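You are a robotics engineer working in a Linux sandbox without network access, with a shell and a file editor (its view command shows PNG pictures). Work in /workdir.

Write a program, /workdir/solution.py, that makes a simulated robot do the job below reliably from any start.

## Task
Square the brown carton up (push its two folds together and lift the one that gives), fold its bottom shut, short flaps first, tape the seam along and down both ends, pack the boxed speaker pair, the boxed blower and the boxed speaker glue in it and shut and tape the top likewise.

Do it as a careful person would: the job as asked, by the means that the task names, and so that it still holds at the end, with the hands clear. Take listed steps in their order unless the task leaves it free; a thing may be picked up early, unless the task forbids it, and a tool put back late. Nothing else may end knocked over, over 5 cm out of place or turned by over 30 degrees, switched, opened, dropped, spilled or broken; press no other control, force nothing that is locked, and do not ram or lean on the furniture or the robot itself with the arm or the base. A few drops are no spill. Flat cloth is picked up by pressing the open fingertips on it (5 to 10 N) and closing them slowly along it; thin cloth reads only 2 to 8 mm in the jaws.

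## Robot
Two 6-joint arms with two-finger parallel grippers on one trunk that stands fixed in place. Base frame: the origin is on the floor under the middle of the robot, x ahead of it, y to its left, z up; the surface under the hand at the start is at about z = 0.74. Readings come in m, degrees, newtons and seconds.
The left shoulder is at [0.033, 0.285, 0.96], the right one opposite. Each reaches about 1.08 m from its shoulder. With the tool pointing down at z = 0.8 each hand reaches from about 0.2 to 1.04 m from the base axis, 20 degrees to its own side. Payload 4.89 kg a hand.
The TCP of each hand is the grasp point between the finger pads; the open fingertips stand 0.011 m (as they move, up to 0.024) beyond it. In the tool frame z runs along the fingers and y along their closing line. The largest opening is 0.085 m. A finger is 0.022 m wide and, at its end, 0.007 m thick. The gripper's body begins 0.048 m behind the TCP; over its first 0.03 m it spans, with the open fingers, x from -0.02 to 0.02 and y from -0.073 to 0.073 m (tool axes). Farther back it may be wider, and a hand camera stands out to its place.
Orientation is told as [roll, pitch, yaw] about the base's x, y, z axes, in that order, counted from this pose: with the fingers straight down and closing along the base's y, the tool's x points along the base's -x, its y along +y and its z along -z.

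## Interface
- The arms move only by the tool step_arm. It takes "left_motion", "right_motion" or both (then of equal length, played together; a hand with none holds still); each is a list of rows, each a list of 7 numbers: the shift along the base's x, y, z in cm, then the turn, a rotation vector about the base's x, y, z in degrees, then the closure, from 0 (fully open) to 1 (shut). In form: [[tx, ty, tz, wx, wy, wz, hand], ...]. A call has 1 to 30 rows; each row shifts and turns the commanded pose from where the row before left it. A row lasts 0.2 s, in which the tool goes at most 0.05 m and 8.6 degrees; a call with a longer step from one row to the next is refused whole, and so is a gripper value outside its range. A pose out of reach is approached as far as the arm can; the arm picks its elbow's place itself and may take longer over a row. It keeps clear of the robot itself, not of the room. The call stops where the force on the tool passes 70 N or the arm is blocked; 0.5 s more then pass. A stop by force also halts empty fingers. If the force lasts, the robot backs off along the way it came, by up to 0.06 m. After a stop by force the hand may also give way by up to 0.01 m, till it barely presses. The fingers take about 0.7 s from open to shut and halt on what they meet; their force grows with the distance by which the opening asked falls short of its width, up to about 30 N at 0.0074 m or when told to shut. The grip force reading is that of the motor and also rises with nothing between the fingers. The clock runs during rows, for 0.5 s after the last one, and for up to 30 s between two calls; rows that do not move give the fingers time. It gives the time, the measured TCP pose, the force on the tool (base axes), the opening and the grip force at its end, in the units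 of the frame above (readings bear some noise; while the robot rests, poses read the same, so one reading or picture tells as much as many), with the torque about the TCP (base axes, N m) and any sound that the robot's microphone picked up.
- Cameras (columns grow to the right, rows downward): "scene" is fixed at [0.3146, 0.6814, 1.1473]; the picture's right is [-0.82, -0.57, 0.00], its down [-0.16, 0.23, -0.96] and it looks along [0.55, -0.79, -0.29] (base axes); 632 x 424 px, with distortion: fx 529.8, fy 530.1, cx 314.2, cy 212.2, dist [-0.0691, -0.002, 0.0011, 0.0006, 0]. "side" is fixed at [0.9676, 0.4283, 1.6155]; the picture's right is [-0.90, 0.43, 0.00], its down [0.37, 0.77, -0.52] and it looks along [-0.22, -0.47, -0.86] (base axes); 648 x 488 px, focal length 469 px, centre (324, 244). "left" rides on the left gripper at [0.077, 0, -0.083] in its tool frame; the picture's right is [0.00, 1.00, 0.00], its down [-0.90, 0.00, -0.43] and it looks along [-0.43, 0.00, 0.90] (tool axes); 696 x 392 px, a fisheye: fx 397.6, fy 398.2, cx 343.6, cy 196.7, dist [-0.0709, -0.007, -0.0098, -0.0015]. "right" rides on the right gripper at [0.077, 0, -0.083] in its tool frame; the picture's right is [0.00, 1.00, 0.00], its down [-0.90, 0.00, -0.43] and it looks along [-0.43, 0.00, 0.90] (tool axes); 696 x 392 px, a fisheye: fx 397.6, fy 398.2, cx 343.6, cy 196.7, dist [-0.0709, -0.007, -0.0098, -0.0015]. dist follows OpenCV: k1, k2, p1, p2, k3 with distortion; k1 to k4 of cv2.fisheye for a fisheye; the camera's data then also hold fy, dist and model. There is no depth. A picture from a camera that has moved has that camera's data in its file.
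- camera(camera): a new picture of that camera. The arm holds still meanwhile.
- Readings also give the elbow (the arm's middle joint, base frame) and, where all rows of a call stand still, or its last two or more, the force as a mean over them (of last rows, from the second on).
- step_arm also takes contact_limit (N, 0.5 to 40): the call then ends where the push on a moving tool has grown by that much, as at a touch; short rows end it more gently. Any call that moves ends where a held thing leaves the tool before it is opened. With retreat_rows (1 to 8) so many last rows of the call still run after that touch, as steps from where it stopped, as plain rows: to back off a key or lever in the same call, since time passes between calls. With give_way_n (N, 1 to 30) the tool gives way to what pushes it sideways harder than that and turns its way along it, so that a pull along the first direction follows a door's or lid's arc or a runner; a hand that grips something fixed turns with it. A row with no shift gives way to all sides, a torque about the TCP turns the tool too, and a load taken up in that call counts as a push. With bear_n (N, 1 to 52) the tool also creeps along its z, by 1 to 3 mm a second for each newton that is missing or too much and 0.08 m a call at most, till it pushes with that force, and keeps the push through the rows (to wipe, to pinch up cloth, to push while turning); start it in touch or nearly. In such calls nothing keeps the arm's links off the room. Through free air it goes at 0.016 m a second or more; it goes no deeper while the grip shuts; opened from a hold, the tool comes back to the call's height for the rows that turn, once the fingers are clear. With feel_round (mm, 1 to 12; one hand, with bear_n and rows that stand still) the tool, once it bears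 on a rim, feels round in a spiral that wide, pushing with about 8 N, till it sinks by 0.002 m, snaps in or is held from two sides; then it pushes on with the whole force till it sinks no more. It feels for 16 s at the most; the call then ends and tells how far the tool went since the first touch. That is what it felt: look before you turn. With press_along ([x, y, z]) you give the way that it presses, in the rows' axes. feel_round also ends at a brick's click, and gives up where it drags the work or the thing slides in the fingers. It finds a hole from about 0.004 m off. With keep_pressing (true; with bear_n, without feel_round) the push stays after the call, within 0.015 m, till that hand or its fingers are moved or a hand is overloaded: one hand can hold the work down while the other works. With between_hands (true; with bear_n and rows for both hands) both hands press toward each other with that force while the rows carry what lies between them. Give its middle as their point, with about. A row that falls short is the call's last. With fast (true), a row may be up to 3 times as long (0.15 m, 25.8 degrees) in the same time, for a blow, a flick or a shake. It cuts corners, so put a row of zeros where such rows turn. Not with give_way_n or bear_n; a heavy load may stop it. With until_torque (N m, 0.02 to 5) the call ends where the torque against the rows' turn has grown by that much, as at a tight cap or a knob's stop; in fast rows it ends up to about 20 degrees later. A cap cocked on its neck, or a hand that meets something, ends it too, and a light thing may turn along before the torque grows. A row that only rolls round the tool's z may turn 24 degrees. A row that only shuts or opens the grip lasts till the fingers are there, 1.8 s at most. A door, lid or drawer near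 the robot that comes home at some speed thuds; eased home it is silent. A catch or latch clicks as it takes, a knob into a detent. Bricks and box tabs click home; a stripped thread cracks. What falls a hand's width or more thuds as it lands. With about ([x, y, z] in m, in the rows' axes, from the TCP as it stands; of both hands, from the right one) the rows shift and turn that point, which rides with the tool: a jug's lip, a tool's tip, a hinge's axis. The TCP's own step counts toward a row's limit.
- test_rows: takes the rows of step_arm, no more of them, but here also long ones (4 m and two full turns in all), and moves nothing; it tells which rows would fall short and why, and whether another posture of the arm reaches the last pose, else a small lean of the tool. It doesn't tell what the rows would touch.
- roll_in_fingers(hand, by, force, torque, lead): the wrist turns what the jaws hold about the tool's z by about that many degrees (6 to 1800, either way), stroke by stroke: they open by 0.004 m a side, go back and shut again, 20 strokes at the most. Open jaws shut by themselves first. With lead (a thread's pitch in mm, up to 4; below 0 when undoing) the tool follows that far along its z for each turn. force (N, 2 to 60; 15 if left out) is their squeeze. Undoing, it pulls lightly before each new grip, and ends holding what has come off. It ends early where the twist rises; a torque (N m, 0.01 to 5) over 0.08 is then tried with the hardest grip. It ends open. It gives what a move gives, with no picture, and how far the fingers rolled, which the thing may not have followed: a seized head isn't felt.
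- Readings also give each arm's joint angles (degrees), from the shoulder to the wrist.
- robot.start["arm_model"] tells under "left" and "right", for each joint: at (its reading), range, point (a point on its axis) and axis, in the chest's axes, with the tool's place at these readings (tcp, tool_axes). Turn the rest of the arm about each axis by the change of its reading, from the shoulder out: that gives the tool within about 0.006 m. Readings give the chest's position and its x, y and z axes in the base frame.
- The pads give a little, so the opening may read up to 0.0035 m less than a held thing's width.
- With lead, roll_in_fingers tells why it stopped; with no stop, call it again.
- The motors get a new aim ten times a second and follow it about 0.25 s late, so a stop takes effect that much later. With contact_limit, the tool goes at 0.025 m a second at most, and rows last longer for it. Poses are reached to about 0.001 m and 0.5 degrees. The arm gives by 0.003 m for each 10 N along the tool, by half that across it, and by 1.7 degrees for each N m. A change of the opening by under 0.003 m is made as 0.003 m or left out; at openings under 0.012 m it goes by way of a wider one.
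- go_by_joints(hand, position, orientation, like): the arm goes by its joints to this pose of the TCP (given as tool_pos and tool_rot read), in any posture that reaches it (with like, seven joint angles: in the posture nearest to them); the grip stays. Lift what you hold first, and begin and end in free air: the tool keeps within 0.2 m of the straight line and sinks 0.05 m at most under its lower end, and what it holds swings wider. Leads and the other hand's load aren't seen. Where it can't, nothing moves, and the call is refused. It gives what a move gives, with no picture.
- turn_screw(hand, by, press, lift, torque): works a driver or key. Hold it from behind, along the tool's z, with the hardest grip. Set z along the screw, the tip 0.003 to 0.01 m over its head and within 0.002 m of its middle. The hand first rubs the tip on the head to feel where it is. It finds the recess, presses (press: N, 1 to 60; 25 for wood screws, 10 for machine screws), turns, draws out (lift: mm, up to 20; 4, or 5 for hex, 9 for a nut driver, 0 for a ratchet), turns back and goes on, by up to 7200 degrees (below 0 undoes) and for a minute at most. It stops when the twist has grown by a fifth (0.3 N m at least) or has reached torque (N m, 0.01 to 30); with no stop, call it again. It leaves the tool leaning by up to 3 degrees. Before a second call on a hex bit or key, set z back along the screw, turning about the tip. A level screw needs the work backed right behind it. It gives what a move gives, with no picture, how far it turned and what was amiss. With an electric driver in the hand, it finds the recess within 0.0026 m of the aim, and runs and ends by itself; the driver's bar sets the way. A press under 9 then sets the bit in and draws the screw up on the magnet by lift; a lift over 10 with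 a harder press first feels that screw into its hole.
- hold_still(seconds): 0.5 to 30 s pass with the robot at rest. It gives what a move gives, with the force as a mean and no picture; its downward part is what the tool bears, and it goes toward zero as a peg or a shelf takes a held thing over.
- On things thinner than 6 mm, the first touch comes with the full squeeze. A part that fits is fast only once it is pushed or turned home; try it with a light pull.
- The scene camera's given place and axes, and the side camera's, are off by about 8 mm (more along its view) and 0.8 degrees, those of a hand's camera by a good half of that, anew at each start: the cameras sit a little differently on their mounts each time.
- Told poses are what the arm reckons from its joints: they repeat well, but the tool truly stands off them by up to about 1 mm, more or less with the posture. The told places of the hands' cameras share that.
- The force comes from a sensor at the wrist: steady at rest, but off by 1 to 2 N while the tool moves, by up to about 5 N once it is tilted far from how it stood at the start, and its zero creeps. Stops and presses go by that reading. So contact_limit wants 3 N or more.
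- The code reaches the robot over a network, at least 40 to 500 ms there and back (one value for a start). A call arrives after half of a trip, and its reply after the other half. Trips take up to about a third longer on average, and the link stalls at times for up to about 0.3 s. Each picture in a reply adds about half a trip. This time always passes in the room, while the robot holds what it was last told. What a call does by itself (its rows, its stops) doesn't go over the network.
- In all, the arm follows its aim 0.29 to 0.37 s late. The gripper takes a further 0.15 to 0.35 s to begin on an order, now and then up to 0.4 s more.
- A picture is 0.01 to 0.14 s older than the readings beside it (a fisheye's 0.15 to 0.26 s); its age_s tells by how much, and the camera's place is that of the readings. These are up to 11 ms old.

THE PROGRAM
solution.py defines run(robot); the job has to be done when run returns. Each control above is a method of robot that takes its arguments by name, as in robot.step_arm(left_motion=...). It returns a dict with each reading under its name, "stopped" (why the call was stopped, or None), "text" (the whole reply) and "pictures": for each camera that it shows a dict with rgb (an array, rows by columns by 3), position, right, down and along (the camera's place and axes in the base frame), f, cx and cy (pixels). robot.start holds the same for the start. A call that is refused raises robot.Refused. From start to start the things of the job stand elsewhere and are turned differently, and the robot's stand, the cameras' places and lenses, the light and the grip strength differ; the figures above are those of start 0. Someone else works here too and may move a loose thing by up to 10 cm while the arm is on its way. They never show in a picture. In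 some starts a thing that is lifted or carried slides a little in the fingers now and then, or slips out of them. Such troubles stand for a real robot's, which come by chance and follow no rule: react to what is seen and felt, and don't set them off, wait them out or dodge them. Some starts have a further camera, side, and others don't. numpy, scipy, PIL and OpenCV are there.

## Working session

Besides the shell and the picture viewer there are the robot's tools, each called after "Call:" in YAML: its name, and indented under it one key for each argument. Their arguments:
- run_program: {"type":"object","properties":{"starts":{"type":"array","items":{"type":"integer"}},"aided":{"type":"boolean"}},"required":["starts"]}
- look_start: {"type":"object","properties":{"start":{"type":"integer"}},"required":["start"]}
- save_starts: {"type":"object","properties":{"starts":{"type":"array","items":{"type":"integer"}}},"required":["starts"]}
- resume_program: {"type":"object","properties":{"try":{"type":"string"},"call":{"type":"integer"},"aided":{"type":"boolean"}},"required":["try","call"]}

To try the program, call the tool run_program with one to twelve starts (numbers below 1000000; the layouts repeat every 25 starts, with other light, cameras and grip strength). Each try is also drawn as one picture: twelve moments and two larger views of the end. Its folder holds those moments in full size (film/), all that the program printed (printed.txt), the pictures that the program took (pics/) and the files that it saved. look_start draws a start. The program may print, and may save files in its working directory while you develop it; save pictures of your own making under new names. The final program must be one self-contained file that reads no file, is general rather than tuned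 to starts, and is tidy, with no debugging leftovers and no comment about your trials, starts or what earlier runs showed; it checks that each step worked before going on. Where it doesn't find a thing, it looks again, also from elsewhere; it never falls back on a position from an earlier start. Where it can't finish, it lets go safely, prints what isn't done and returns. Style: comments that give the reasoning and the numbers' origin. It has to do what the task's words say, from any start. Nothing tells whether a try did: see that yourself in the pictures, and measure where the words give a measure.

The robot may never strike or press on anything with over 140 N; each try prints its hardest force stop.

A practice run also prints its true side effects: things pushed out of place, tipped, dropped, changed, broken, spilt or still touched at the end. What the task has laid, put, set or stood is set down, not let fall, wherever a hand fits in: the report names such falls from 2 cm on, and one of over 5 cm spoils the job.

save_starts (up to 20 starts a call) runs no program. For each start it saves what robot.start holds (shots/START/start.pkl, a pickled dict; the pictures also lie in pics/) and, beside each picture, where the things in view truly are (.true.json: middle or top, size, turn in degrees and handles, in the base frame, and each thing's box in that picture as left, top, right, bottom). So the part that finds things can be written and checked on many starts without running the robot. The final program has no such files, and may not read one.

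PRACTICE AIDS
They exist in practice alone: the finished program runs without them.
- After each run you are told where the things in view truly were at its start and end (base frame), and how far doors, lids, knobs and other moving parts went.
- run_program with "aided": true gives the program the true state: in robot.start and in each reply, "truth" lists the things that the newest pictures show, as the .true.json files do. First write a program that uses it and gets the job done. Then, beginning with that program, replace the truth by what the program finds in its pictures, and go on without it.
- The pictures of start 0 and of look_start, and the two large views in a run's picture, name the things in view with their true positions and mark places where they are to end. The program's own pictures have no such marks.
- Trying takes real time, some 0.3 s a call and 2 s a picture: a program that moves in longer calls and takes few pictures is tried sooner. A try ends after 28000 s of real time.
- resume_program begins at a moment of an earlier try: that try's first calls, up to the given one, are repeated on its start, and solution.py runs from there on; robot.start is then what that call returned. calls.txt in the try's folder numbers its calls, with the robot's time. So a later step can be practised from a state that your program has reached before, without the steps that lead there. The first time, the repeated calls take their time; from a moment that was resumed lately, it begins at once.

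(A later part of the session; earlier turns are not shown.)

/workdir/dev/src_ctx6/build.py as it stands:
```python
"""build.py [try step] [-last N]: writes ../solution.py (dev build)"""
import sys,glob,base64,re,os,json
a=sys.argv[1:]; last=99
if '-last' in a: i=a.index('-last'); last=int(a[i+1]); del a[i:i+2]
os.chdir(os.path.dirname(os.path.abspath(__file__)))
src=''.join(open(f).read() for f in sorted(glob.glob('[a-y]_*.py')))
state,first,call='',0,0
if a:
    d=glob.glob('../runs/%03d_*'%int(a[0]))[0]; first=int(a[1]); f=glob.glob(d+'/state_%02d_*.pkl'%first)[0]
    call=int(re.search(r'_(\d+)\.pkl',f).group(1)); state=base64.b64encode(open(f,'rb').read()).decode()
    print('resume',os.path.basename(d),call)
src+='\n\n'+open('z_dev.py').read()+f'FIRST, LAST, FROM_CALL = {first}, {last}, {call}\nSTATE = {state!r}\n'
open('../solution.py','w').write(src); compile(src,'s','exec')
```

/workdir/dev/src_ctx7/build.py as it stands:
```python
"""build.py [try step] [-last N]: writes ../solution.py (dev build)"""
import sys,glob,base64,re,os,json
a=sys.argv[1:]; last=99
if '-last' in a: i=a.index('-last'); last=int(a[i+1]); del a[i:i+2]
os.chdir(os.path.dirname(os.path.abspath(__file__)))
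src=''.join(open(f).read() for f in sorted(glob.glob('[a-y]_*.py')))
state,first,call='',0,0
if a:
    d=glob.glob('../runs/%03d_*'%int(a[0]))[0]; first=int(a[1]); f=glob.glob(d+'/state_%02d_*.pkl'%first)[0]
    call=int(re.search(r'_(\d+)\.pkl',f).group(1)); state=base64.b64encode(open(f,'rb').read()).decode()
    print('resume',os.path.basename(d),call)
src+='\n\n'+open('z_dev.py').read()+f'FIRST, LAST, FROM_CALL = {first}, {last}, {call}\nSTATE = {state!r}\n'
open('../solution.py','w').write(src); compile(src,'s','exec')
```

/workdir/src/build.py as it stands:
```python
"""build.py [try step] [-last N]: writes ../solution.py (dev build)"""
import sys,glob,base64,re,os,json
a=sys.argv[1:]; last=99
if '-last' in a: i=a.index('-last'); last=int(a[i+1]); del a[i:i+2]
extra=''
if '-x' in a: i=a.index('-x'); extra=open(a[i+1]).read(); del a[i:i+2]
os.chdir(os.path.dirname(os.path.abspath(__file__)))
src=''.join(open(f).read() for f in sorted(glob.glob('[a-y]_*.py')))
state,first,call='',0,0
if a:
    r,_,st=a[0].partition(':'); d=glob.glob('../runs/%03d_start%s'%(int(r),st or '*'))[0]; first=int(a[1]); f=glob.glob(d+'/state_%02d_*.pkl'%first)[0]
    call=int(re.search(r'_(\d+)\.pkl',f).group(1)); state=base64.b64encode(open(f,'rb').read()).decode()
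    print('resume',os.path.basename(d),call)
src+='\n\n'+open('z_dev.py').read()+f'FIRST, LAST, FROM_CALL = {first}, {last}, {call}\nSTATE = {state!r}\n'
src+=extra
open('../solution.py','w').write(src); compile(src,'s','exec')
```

View /workdir/runs/063_start34/film.png

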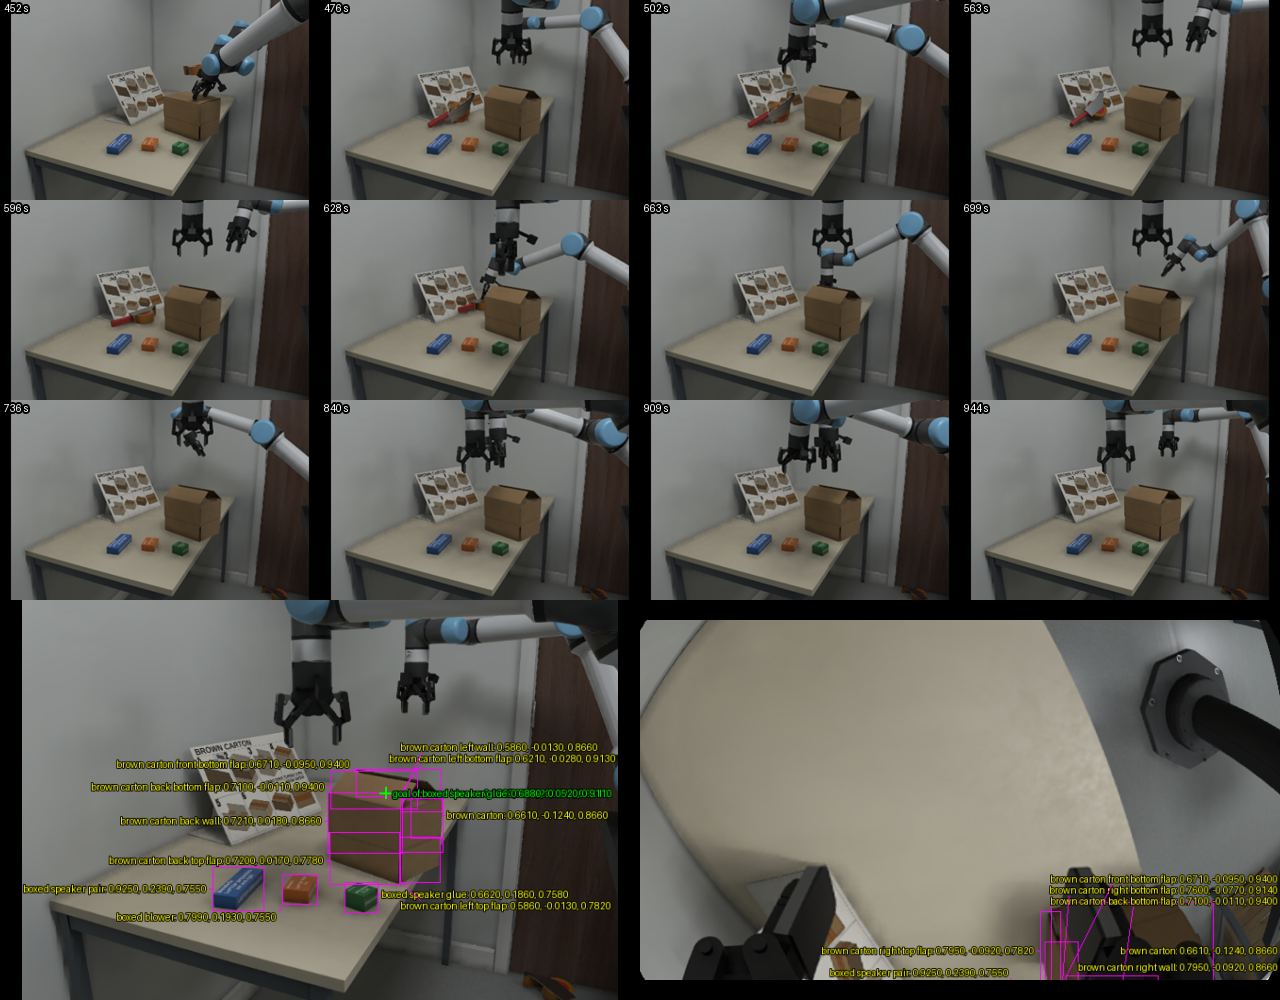

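```bash
cd /workdir && cat tmp/tr.sh; bash tmp/tr.sh 063_start34 207 305 | cut -c1-150; cat src/c_things.py | sed -n 1,259p
```

```text
#!/bin/bash
# tr.sh run from to
awk -v a=$2 -v b=$3 '$1>=a && $1<=b' runs/$1/trace.txt | sed 's/ w0.000//g; s/C\[[^ ]* //; s/ t90//; s/<[a-z_]*:[0-9]* / /; s/ t[-0-9]*\/[^ ]*//' | cut -c1-170
208 alone:258 L p[0.601,0.301,1.1] F[0,-1,0] w0.085 R p[1.006,-0.093,1.092] F[1,-1,0] y-21 a88 b53/89/53/90  
209 slide:1293 R p[1.006,-0.093,0.896] F[1,0,-1] y-21 a88 b53/89/53/90  
210 slide:1294 R p[1.006,-0.093,0.871] F[2,0,0] y-21 a88 b53/89/53/90 stopped in row 8 (right hand): the force on the tool changed 
211 slide:1301 R p[1.064,-0.132,0.864] F[2,-3,7] y-21 a88 b53/89/53/90  
212 slide:1302 R p[1.064,-0.131,0.878] F[0,-1,-1] y-21 a88 b53/89/53/90  
213 slide:1303 R p[1.056,-0.132,0.999] F[0,-1,-2] y-21 a88 b53/89/53/90  
214 shoot:921<shoot2:1907 L p[0.628,0.162,1.143] F[0,-1,-1] w0.085 R p[0.529,-0.175,1.135] F[0,0,0] w0.085 y-21 a88 b53/89/53/90  
218 shoot:921<shoot2:1907 R p[0.83,-0.114,1.058] F[0,-1,0] w0.085 y-21 a88 b53/89/53/90  
221 shoot:921<shoot2:1907 R p[0.884,-0.185,1.051] F[0,-1,0] w0.085 y-21 a88 b53/89/53/90  
224 alone:258 L p[0.599,0.299,1.1] F[0,0,-1] w0.085 R p[0.993,-0.111,1.105] F[1,0,-1] y-21 a88 b53/89/53/90  
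225 slide:1293 R p[1.016,-0.103,0.91] F[1,-1,-1] y-21 a88 b53/89/53/90  
226 slide:1294 R p[1.016,-0.103,0.878] F[1,-1,0] y-21 a88 b53/89/53/90  
227 withdraw:269 L p[0.599,0.299,1.1] F[0,0,0] w0.085 R p[1.017,-0.105,0.877] F[0,0,0] w0.012 y-21 a88 b53/89/53/90  
228 withdraw:275 L p[0.599,0.299,1.139] F[1,0,-1] w0.085 R p[0.995,-0.112,1.04] F[1,-1,-1] w0.012 y-21 a88 b53/89/53/90  
229 shoot:921<shoot2:1907 L p[0.626,0.164,1.143] F[0,-1,-1] w0.085 R p[0.53,-0.177,1.141] F[1,0,0] w0.085 y-21 a88 b53/89/53/90  
233 shoot:921<shoot2:1907 R p[0.831,-0.126,1.066] F[0,0,0] w0.085 y-21 a88 b53/89/53/90  
236 shoot:921<shoot2:1907 R p[0.884,-0.198,1.058] F[1,0,0] w0.085 y-21 a88 b53/89/53/90  
239 alone:258 L p[0.599,0.3,1.1] F[0,0,-1] w0.085 R p[1.003,-0.114,1.084] F[1,0,-1] y-21 a88 b53/89/53/90  
240 slide:1293 R p[1.023,-0.107,0.89] F[1,0,-1] y-21 a88 b53/89/53/90  
241 slide:1294 R p[1.023,-0.108,0.858] F[0,-1,-1] y-21 a88 b53/89/53/90  
242 withdraw:269 L p[0.599,0.3,1.099] F[0,0,-1] w0.085 R p[1.024,-0.109,0.856] F[0,0,0] w0.012 y-21 a88 b53/89/53/90  
243 withdraw:275 L p[0.599,0.3,1.138] F[0,-1,-1] w0.085 R p[1.001,-0.116,1.039] F[0,0,-1] w0.012 y-21 a88 b53/89/53/90  
244 shoot:921<shoot2:1907 L p[0.626,0.163,1.145] F[0,-2,0] w0.085 R p[0.528,-0.177,1.14] F[1,-1,0] w0.085 y-21 a88 b53/89/53/90  
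248 shoot:921<shoot2:1907 R p[0.834,-0.124,1.059] F[0,0,0] w0.085 y-21 a88 b53/89/53/90  
251 shoot:921<shoot2:1907 R p[0.888,-0.197,1.052] F[0,0,-1] w0.085 y-21 a88 b53/89/53/90  
254 alone:258 L p[0.601,0.301,1.101] F[0,0,0] w0.085 R p[0.948,-0.106,1.049] F[1,-1,0] y-21 a88 b53/89/53/90  
255 slide:1293 R p[0.982,-0.093,0.854] F[1,-1,-1] y-21 a88 b53/89/53/90  
256 slide:1294 R p[0.982,-0.094,0.825] F[0,0,1] y-21 a88 b53/89/53/90 stopped in row 8 (right hand): the force on the tool changed 
257 slide:1301 R p[0.982,-0.18,0.824] F[1,5,16] y-21 a88 b53/89/53/90  
258 slide:1301 R p[0.983,-0.269,0.824] F[1,6,17] y-21 a88 b53/89/53/90  
259 slide:1301 R p[0.982,-0.357,0.824] F[0,5,17] y-21 a88 b53/89/53/90  
260 slide:1301 R p[0.904,-0.4,0.824] F[4,2,17] y-21 a88 b53/89/53/90  
261 slide:1301 R p[0.824,-0.44,0.824] F[4,1,16] y-21 a88 b53/89/53/90  
262 slide:1301 R p[0.744,-0.48,0.825] F[5,0,16] y-21 a88 b53/89/53/90  
263 slide:1302 R p[0.741,-0.48,0.835] F[0,-1,0] y-21 a88 b53/89/53/90  
264 slide:1303 R p[0.742,-0.48,0.955] F[0,0,0] y-21 a88 b53/89/53/90  
265 shoot:921<shoot2:1907 L p[0.626,0.162,1.145] F[0,-1,0] w0.085 R p[0.527,-0.176,1.133] F[0,-1,0] w0.085 y-21 a88 b53/89/53/90  
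269 shoot:921<shoot2:1907 R p[0.699,-0.429,1.036] F[0,0,0] w0.085 y-21 a88 b53/89/53/90  
272 shoot:921<shoot2:1907 R p[0.752,-0.315,1.028] F[0,0,0] w0.085 y-21 a88 b53/89/53/90  
275 grip_handle:1374 R p[0.811,-0.329,0.83] F[0,0,1] w0.048 y-21 a88 b53/89/53/90  
276 grip_handle:1375 R p[0.812,-0.328,0.78] F[0,0,0] w0.048 y-21 a88 b53/89/53/90  
277 grip_handle:1377 R p[0.812,-0.328,0.78] F[1,0,0] w0.022 y-21 a88 b53/89/53/90  
278 grip_handle:1381 R p[0.812,-0.329,0.81] F[0,0,-4] w0.022 y-21 a88 b53/89/53/90  
279 right_gun:1409 R p[0.88,-0.52,1.075] F[0,0,-5] w0.022 y-21 a88 b53/89/53/90  
280 right_gun:1409 R p[1.01,-0.57,1.07] F[0,0,-5] w0.022 y-21 a88 b53/89/53/90  
281 right_gun:1410 R p[0.797,-0.563,0.836] F[-1,-1,-1] w0.022 y-21 a88 b53/89/53/90  
282 right_gun:1410 R p[0.792,-0.563,0.814] F[1,-1,0] w0.022 y-21 a88 b53/89/53/90  
283 set_down:1346 R p[0.79,-0.563,0.784] F[0,0,-1] w0.022 y-21 a88 b53/89/53/90 stopped in row 7 (right hand): the force on the tool changed 
284 set_down:1350 R p[0.79,-0.563,0.783] F[0,0,0] w0.034 y-21 a88 b53/89/53/90  
285 set_down:1351 R p[0.767,-0.562,0.815] F[0,0,0] w0.034 y-21 a88 b53/89/53/90  
286 right_gun:1412 R p[0.766,-0.563,0.956] F[0,-2,-1] w0.034 y-21 a88 b53/89/53/90  
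287 shoot:921<shoot2:1907 L p[0.626,0.163,1.145] F[0,-1,0] w0.085 R p[0.53,-0.176,1.14] F[1,0,0] w0.085 y-21 a88 b53/89/53/90  
291 shoot:921<shoot2:1907 R p[0.812,-0.531,1.033] F[0,0,-1] w0.085 y-21 a88 b53/89/53/90  
294 grip_handle:1374 R p[0.839,-0.564,0.811] F[0,0,0] w0.048 y-21 a88 b53/89/53/90  
295 grip_handle:1375 R p[0.866,-0.565,0.769] F[0,0,0] w0.048 y-21 a88 b53/89/53/90  
296 grip_handle:1377 R p[0.866,-0.566,0.769] F[1,-2,0] w0.022 y-21 a88 b53/89/53/90  
297 grip_handle:1381 R p[0.866,-0.565,0.798] F[1,0,-5] w0.022 y-21 a88 b53/89/53/90  
298 take_gun:1386 R p[0.866,-0.566,0.968] F[0,0,-5] w0.022 y-21 a88 b53/89/53/90  
299 scratch:1969 R p[0.746,-0.426,1.065] F[-1,1,-4] w0.022 y-21 a88 b53/89/53/90  
300 scratch:1970 R p[0.746,-0.426,1.066] F[-1,0,0] w0.060 y-21 a88 b53/89/53/90  heard: thud, thud, thud
301 withdraw:269 L p[0.627,0.161,1.145] F[0,-1,-1] w0.085 R p[0.745,-0.426,1.064] F[0,0,0] w0.072 y-21 a88 b53/89/53/90  
302 withdraw:275 L p[0.623,0.172,1.183] F[1,-1,0] w0.085 R p[0.753,-0.414,1.098] F[-1,0,0] w0.072 y-21 a88 b53/89/53/90  
303 shoot:921<shoot2:1907 L p[0.625,0.162,1.144] F[0,-1,0] w0.085 R p[0.53,-0.176,1.14] F[1,-1,0] w0.085 y-21 a88 b53/89/53/90  
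# ---------------------------------------------------------------------------------------------
# The things of the job, by their catalogue measures. Each is a set of convex solids of known
# colours. unknowns() gives what a look may correct, and by about how much; variants() gives the
# states that lie too far apart for that.
# ---------------------------------------------------------------------------------------------

BOARD = 0.003                  # thickness of the card
LENGTH, WIDTH = 0.22, 0.15     # the carton's inside
HEIGHT = 0.102                 # from hinge to hinge of a long wall
FLAP = 0.076
TUCK = 0.004                   # the short flaps hinge this much lower, to lie under the long ones
END, FLANK = (LENGTH + BOARD) / 2, (WIDTH + BOARD) / 2  # from the middle to the flaps' hinges
FLAT = 1.5                     # the angle between the walls of the flat carton
RIGHT, FAR, LEFT, NEAR = range(4)

# Boxes in the order of packing: length, width, height.
BOXES = {'speaker pair': vec(0.15, 0.052, 0.03),
         'blower': vec(0.078, 0.056, 0.03),
         'speaker glue': vec(0.05, 0.05, 0.036)}

# The tape gun lies on its side. In its frame x runs to the nose and z up from the table.
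HANDLE, HANDLE_SIZE = vec(-0.087, -0.0175, 0.029), vec(0.128, 0.021, 0.03)
HANDLE_END = HANDLE - 0.029 * X  # 35 mm short of it
ROLL, ROLL_RADIUS, TAPE_WIDTH = vec(0.0365, 0.008, 0.029), 0.054, 0.048
ROLLER, ROLLER_RADIUS = vec(0.1415, -0.0505, 0.029), 0.012
PLATE = np.array([(-0.037, -0.03, 0), (0.145, -0.057, 0), (0.07, 0.025, 0), (-0.037, 0.025, 0)])

CUBE = np.array(list(itertools.product((0, 1), repeat=3)), float)


def block(corner, *edges):
    """The vertices of the block that three edges span from a corner."""
    return corner + CUBE @ np.array(edges)


def upright_block(middle, size):
    return block(middle - size / 2, *np.diag(size))


def cylinder(middle, radius, height):
    return np.array([middle + vec(radius * cos(a), radius * sin(a), z)
                     for a in range(0, 360, 15) for z in (-height / 2, height / 2)])


def middle_of(thing):
    vertices = np.vstack(thing.solids())
    return (vertices.min(0) + vertices.max(0)) / 2


class Place(namedtuple('Place', 'x y heading')):
    """Where something stands on the table."""
    SPREADS = 0.02, 0.02, 12

    @property
    def Q(self):
        return rot(Z, self.heading)

    def at(self, x, y, z):
        """A point given in the thing's own axes, with z counted from the table."""
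        return vec(self.x, self.y, TABLE) + self.Q @ vec(x, y, z)

    def put(self, solids):
        origin, Q = self.at(0, 0, 0), self.Q
        return [origin + solid @ Q.T for solid in solids]

    def moved(self, offset):
        return Place(self.x + offset[0], self.y + offset[1], self.heading)

    def is_near(self, other, distance, angle):
        return math.dist(self[:2], other[:2]) < distance and abs(nearest_angle(self.heading - other.heading, 0, 360)) < angle

    def toward(self, other, share):
        return Place(*blend(vec(*self), vec(*other), share))


ORIGIN = Place(0, 0, 0)


class Thing:
    least_match = 0.72  # the share of its outline that must lie on edges
    least_points = 16   # and how many points of it at least
    dull_below = 0.0    # the height under which its outline cannot be trusted

    def variants(self):
        return []

    def screens(self, eye):
        """Its parts of other colours that are in the way when it is seen from eye."""
        return []

    def fallen(self):
        """Lists of the ways in which it may lie after a fall, the likelier first."""
        return []


class Carton(namedtuple('Carton', 'stance place corner flaps', defaults=((0,) * 4,)), Thing):
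    """The carton as it is now.

    stance: 'lying' on a long wall, 'upended' on its open top flaps, 'tipped' onto its far end
            while it is turned over, or 'upright' on its bottom.
    place:  lying, the middle of its left fold, with x along the tube and away from the robot;
            else the middle of its walls, with x along the seam and away from the robot.
    corner: the angle between the walls, 90 when it is square.
    flaps:  how far those being worked on are folded in: right, far, left, near.
    """
    name, colours, period = 'carton', ('card', 'tape'), 180

    @property
    def Q(self):
        return self.place.Q

    @property
    def rim(self):
        """The height of the long flaps' hinges over the table, when it stands."""
        return HEIGHT + (FLAP - 0.001 if self.stance == 'upended' else BOARD / 2)

    @property
    def waist(self):
        """The height of its middle over the table, when it is square."""
        return {'lying': FLANK + BOARD / 2, 'tipped': END + BOARD / 2}.get(self.stance, self.rim - HEIGHT / 2)

    def at(self, x, y, z):
        """A point in the standing carton's axes, with z counted from its rim."""
        return self.place.at(x, y, self.rim + z)

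    def solids(self):
        """Four walls and eight flaps. The walls hinge on their inner faces, the flaps at mid-thickness."""
        along, across = LENGTH / 2 * X, WIDTH / 2 * vec(cos(self.corner), sin(self.corner), 0)
        corners = [-along - across, along - across, along + across, across - along]
        below = 90 if self.stance == 'upright' else 0
        solids = []
        for k, (a, b) in enumerate(zip(corners, corners[1:] + corners[:1])):
            run = unit(b - a)
            out, half = vec(run[1], -run[0], 0), HEIGHT / 2 - (TUCK if k in (FAR, NEAR) else 0)
            solids.append(block(a - half * Z, b - a, BOARD * out, 2 * half * Z))
            for up, angle in ((Z, self.flaps[k]), (-Z, below)):
                face = BOARD * (out * cos(angle) + up * sin(angle))
                hinge = a + 0.002 * run + BOARD / 2 * out + half * up
                solids.append(block(hinge - face / 2, b - a - 0.004 * run, face,
                                    FLAP * (up * cos(angle) - out * sin(angle))))
        if self.stance == 'lying':
            return self.place.put((solid - corners[0]) @ np.array([-Y, Z, -X]) + BOARD * Z for solid in solids)
        # Out of square, it tips a little further to rest on its end wall.
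        tip = rot(Y, 90) @ rot(Z, 90 - self.corner) if self.stance == 'tipped' else np.eye(3)
        return self.place.put(solid @ tip.T + self.waist * Z for solid in solids)

    def unknowns(self):
        return (vec(*self.place, self.corner, *self.flaps),
                vec(*Place.SPREADS, 8 if self.corner > 5 else 0.3, *[0.3 if self.stance == 'lying' else 6] * 4))

    def adjusted(self, values):
        return Carton(self.stance, Place(*values[:3]), values[3], tuple(values[4:]))

    def variants(self):
        if self.stance == 'lying':
            return [self._replace(corner=corner) for corner in (FLAT, *range(15, 120, 15))]
        return [self._replace(flaps=(*self.flaps[:k], angle, *self.flaps[k + 1:]))
                for k in range(4) for angle in (0, 50, 90)]


class Box(namedtuple('Box', 'name place'), Thing):
    dull_below = TABLE + 0.015  # seen at a slant, its glossy sides mirror the table

    @property
    def size(self):
        return BOXES[self.name]

    @property
    def colours(self):
        return (self.name,)

    @property
    def period(self):
        return 90 if self.size[0] == self.size[1] else 180

    def solids(self):
        return self.place.put([upright_block(self.size[2] / 2 * Z, self.size)])

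    def unknowns(self):
        return vec(*self.place), vec(*Place.SPREADS)

    def adjusted(self, values):
        return self._replace(place=Place(*values))


class Gun(namedtuple('Gun', 'place roll pitch', defaults=(0, 0)), Thing):
    """roll (about its length) and pitch (nose down) are zero unless it has fallen."""
    name, colours, period = 'tape gun', ('tape', 'handle'), 360
    least_match, least_points = 0.6, 60
    COLOURED = upright_block(HANDLE, HANDLE_SIZE), cylinder(ROLL, ROLL_RADIUS, TAPE_WIDTH)
    HULL = np.vstack([*COLOURED, cylinder(ROLL, 0.04, 2 * ROLL[2]), cylinder(ROLLER, ROLLER_RADIUS, 2 * ROLLER[2])])
    # Roll and pitch in which it can rest: on either side, on either edge, and on its nose.
    RESTS = (0, 0), (180, -4), (90, -7), (-90, -21), (-90, 50)
    PROPPED = tuple(itertools.product(range(-135, 181, 45), (-35, 0, 35, 65)))

    @property
    def is_flat(self):
        return math.hypot(self.roll, self.pitch) < 3

    @property
    def axes(self):
        return self.place.Q @ rot(Y, self.pitch) @ rot(X, self.roll)

    def at(self, points):
        axes = self.axes
        return self.place.at(0, 0, -(self.HULL @ axes[2]).min()) + points @ axes.T

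    @property
    def top(self):
        """The point of its surface over the roll's middle, which is about where its weight acts."""
        upright = abs(self.axes[2, 2])
        return self.at(ROLL) + Z / max(upright / ROLL[2], math.sqrt(1 - upright ** 2) / ROLL_RADIUS)

    def solids(self):
        return [self.at(solid) for solid in self.COLOURED]

    def screens(self, eye):
        return [self.at(PLATE)] if (eye - self.at(ROLL)) @ self.axes[:, 2] < 0 else []

    def unknowns(self):
        return vec(*self.place, self.roll, self.pitch), vec(*Place.SPREADS, *[0.01 if self.is_flat else 8] * 2)

    def adjusted(self, values):
        return Gun(Place(*values[:3]), *values[3:])

    def fallen(self):
        return [[Gun(ORIGIN, *angles) for angles in ways] for ways in (self.RESTS, self.PROPPED)]


class Grip(namedtuple('Grip', 'x y z lean')):
    """Where a hand holds a thing, in the thing's frame, and how far it leans back from upright."""

    def on(self, place):
        return Pose(place.at(*self[:3]), place.Q @ rot(Y, -self.lean) @ DOWN)


class Held(namedtuple('Held', 'thing hand grip'), Thing):
    """A thing in a hand, given by its pose. Between the pads it can slide two ways and turn."""
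    least_match = 0.5  # a finger hides part of it

    @property
    def colours(self):
        return self.thing.colours

    def solids(self):
        p, R = self.grip.on(self.thing.place)[:2]
        return [self.hand.p + (solid - p) @ R @ self.hand.R.T for solid in self.thing.solids()]

    def unknowns(self):
        return vec(*self.grip), vec(0.01, 0.0005, 0.01, 12)

    def adjusted(self, values):
        return self._replace(grip=Grip(*values))

    def variants(self):
        return [self._replace(grip=Grip(self.grip.x + slide, *self.grip[1:3], self.grip.lean + turn))
                for slide in (-0.03, -0.015, 0, 0.015, 0.03) for turn in range(-45, 46, 15)]
```

```bash
cd /workdir && cp -r src dev/src_ctx8 && python src/build.py && cat src/e_eyes.py | sed -n 1,183p
```

```text
class Table(namedtuple('Table', 'angle near left')):
    """The table's near and left edges, in axes turned by angle."""

    def margin(self, points):
        """How far points lie inside both edges."""
        along, across = np.moveaxis(points @ rot(Z, self.angle)[:2, :2], -1, 0)
        return np.minimum(along - self.near, self.left - across)

    def place(self, y, depth):
        """The place at y that lies depth inside the near edge and heads straight onto the table."""
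        return Place((self.near + depth - y * sin(self.angle)) / cos(self.angle), y, self.angle)


def find_table(pictures):
    """The corner of the plan view that takes in the most table and the least floor."""
    steps, floor = np.arange(-1.3, 1.3, 0.01), TINTS['floor']
    best = (-np.inf, None)
    for angle in range(-60, 61, 2):
        points = grid(steps[110:], steps, TABLE) @ rot(Z, angle).T
        tints = np.array([p.sample(p.raw_tint, p.pixels(points)) - p.camera.table_tint for p in pictures])
        # What has a strong colour may lie on the table or beyond it, and counts for neither.
        votes = np.where(norm(tints) < 0.3, np.clip(2 - 4 * tints @ floor / (floor @ floor), -1, 1), 0)
        worked_on = (np.abs(points[..., :2] - (0.7, 0.05)) < (0.35, 0.65)).all(-1)
        sums = (np.sign(votes.sum(0)) * worked_on)[::-1].cumsum(0)[::-1].cumsum(1)
        i, j = np.unravel_index(sums.argmax(), sums.shape)
        best = max(best, (sums[i, j], Table(angle, steps[110 + i], steps[j])))
    return best[1]


def view(eye, target, spin=0):
    """The open hand's pose that has its camera at eye and looking at target, the fingers beyond it."""
    along = unit(target - eye)
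    right = unit(np.cross(Z, along))
    R = np.column_stack([right, np.cross(along, right), along]) @ rot(Z, spin) @ CAMERA_AXES.T
    return Pose(eye - R @ CAMERA_AT, R, WIDE)


class Eyes:
    """Looks with the cameras of the hands, which can be brought close and calibrated."""

    def __init__(self, arms):
        self.arms = arms
        self.cameras = {hand: Camera() for hand in HANDS}
        self.scenery = {}  # the standing carton and the gun, as last seen

    def shoot(self, **poses):
        """Bring the hands to poses and take a picture with each that is empty."""
        self.arms.move(exact=False, **poses)
        self.arms.rest()
        return [Picture(self.arms.robot.camera(camera=hand)['pictures'][hand], self.cameras[hand])
                for hand in poses if hand not in self.arms.holding]

    def free(self, **poses):
        return {hand: pose for hand, pose in poses.items() if hand not in self.arms.holding}

    def overview(self, lean=0):
        """Pictures of the whole table. The second pair shows what the fingers hide in the first."""
        return (self.shoot(**self.free(left=aloft(0.6, 0.22, 1.1, 0, lean), right=aloft(0.6, -0.42, 1.1, 0, lean)))
                + self.shoot(**self.free(left=aloft(0.76, 0.2, 1.08, -50, lean),
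                                         right=aloft(0.74, -0.52, 1.08, 60, lean))))

    def close_up(self, thing):
        """Pictures from about 0.4 m: of the carton with both hands, of the rest with the hand that takes it."""
        target = middle_of(thing)
        if isinstance(thing, Carton):
            Q = rot(Z, 0 if thing.stance == 'lying' else -22)
            return self.shoot(**self.free(left=view(target + Q @ vec(-0.2, 0.25, 0.35), target),
                                          right=view(target + Q @ vec(-0.15, -0.26, 0.35), target)))
        if isinstance(thing, Box):
            return self.shoot(left=view(target - 0.15 * outward('left', target) + 0.33 * Z, target))
        eye = target - 0.15 * outward('right', target) + 0.35 * Z
        pictures = self.shoot(right=view(np.maximum(eye, (0, -0.6, 0)), target))
        if not thing.is_flat or target[1] > -0.35:
            # It has fallen, and may lie at any slant or behind the carton.
            pictures += self.shoot(right=view(target + vec(-0.04, -0.2 if target[1] > -0.35 else 0.2, 0.33), target))
        return pictures

    def pick_out(self, pictures, guesses, fallen=()):
        # Tape, card in shade and the blower's box are too much alike to be told by colour.
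        name = guesses[0].name
        for other in self.scenery.values():
            if name in ('tape gun', 'blower') and other.name != name:
                for picture in pictures:
                    picture.hide(other)
        found, likeliest = recognise(pictures, guesses, fallen)
        if isinstance(found, Gun) or isinstance(found, Carton) and found.stance != 'lying':
            self.scenery[name] = found
        return found, likeliest

    def find(self, *guesses):
        """A thing as seen from close by. If it is not as guessed, the whole table is searched."""
        aim, leans = guesses[0].place != ORIGIN and guesses[0], itertools.cycle((20, 0))
        for count in range(8):
            pictures = self.close_up(aim) if aim else self.overview(next(leans))
            found, likeliest = self.pick_out(pictures, guesses, guesses[0].fallen()[:1 if count < 2 else 2])
            if found and aim and norm(middle_of(found) - middle_of(aim)) < 0.04:
                return found
            aim, guesses = found if aim else likeliest, (found, *guesses) if found else guesses
        raise Lost(f'the {guesses[0].name} is not to be seen')

    def survey(self):
        """The table, the flat carton, the gun and the boxes."""
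        for lean in (0, 20, 0):
            pictures = self.overview(lean)
            for camera in self.cameras.values():
                camera.learn_tint([picture for picture in pictures if picture.camera is camera])
            candidates = search(pictures, [Carton('lying', ORIGIN, FLAT)])
            if candidates:
                carton = fit(pictures, candidates[0]).thing
                pictures += self.circle(carton)
                carton, match, _ = fit(pictures, carton, self.cameras.values())
                if match > 0.85:
                    break
        else:
            raise Lost('the flat carton is not to be seen')
        table = find_table(pictures)
        gun, *boxes = [self.pick_out(pictures, [thing])[0] or self.find(thing)
                       for thing in (Gun(ORIGIN), *(Box(name, ORIGIN) for name in BOXES))]
        return table, carton, gun, boxes

    def circle(self, carton):
        """The flat carton from several sides and at several spins, which shows how the cameras sit."""
        target = middle_of(carton)

        def of(offset, spin=0):
            return view(target + offset, target, spin)

        return (self.shoot(left=of(vec(-0.1, 0.12, 0.38)), right=aloft(0.6, -0.62, 1.08))
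                + self.shoot(left=of(vec(-0.2, 0.05, 0.33), 60))
                + self.shoot(left=aloft(0.62, 0.25, 1.08), right=of(vec(-0.12, -0.05, 0.38)))
                + self.shoot(right=of(vec(-0.05, -0.2, 0.33), 70)))

    def grip(self, hand, thing, grip, pictures):
        """How a hand truly holds a thing, by the other hand's pictures. None if it is not there."""
        held = settle(pictures, Held(thing, self.arms.measured(hand), grip))
        return held.thing.grip if held.sound else None

    def gun_grip(self, grip):
        """Show the gun to the left hand, from the side on which its slipping is plainest."""
        shown = Pose(vec(0.66, -0.4, 1.02), rot(Y, -30) @ DOWN)
        target = shown.p + 0.08 * X
        for offset in (vec(-0.04, 0.36, 0.12), vec(0.02, 0.34, 0.2)):
            seen = self.grip('right', Gun(ORIGIN), grip, self.shoot(left=view(target + offset, target), right=shown))
            if seen:
                break
        self.arms.move(left=aloft(0.66, 0.15, 1.15, -60))
        return seen

    def box_grip(self, box, grip):
        """Look from the right at the box that the left hand holds over the carton."""
        target = self.arms.aim['left'].p
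        for offset in (vec(-0.17, -0.27, 0.17), vec(-0.08, -0.3, 0.22)):
            seen = self.grip('left', box, grip, self.shoot(right=view(target + offset, target)))
            if seen:
                return seen
        return None

    def is_inside(self, carton, box):
        """Whether half of the box's smallest face shows its colour inside the open carton."""
        picture, = self.shoot(left=view(carton.at(-0.05, 0, 0.24), carton.at(0.02, 0, -0.07)))
        cells = carton.place.put([grid(np.arange(-0.11, 0.11, 0.004), np.arange(-0.075, 0.075, 0.004), 0.04)])[0]
        area = 0.004 ** 2 * (picture.sample(picture.likeness(box.colours), picture.pixels(cells)) > 0).sum()
        return area > box.size[1] * box.size[2] / 2

    def bare_parts(self, carton):
        """Where the seam or an end of the shut carton shows no tape."""
        pictures = self.shoot(left=view(carton.at(-0.27, 0.1, 0.24), carton.at(-0.02, 0, 0)),
                              right=view(carton.at(0.25, -0.22, 0.12), carton.at(END, 0, -0.02)))
        self.arms.move(right=aloft(*carton.at(0, -0.28, 0.2)))

        def taped(picture, xs, zs):
            """Shade strengthens the card's tint too, so the middle is compared with the card beside it."""
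            spots = np.array([[carton.at(x, y, z) for x in xs for z in zs] for y in (-0.008, 0.008, -0.05, 0.05)])
            tint = picture.sample(picture.raw_tint, picture.pixels(spots)).sum(-1)
            return np.mean(tint[:2] > np.nanmedian(tint[2:]) + 0.15) > 0.85

        down = np.linspace(-0.01, -0.036, 14)
        parts = {'the seam': taped(pictures[0], np.linspace(-0.1, 0.1, 41), [0.002]),
                 'the near end': taped(pictures[0], [-END - 0.002], down),
                 'the far end': taped(pictures[1], [END + 0.002], down)}
        return [name for name in parts if not parts[name]]
```

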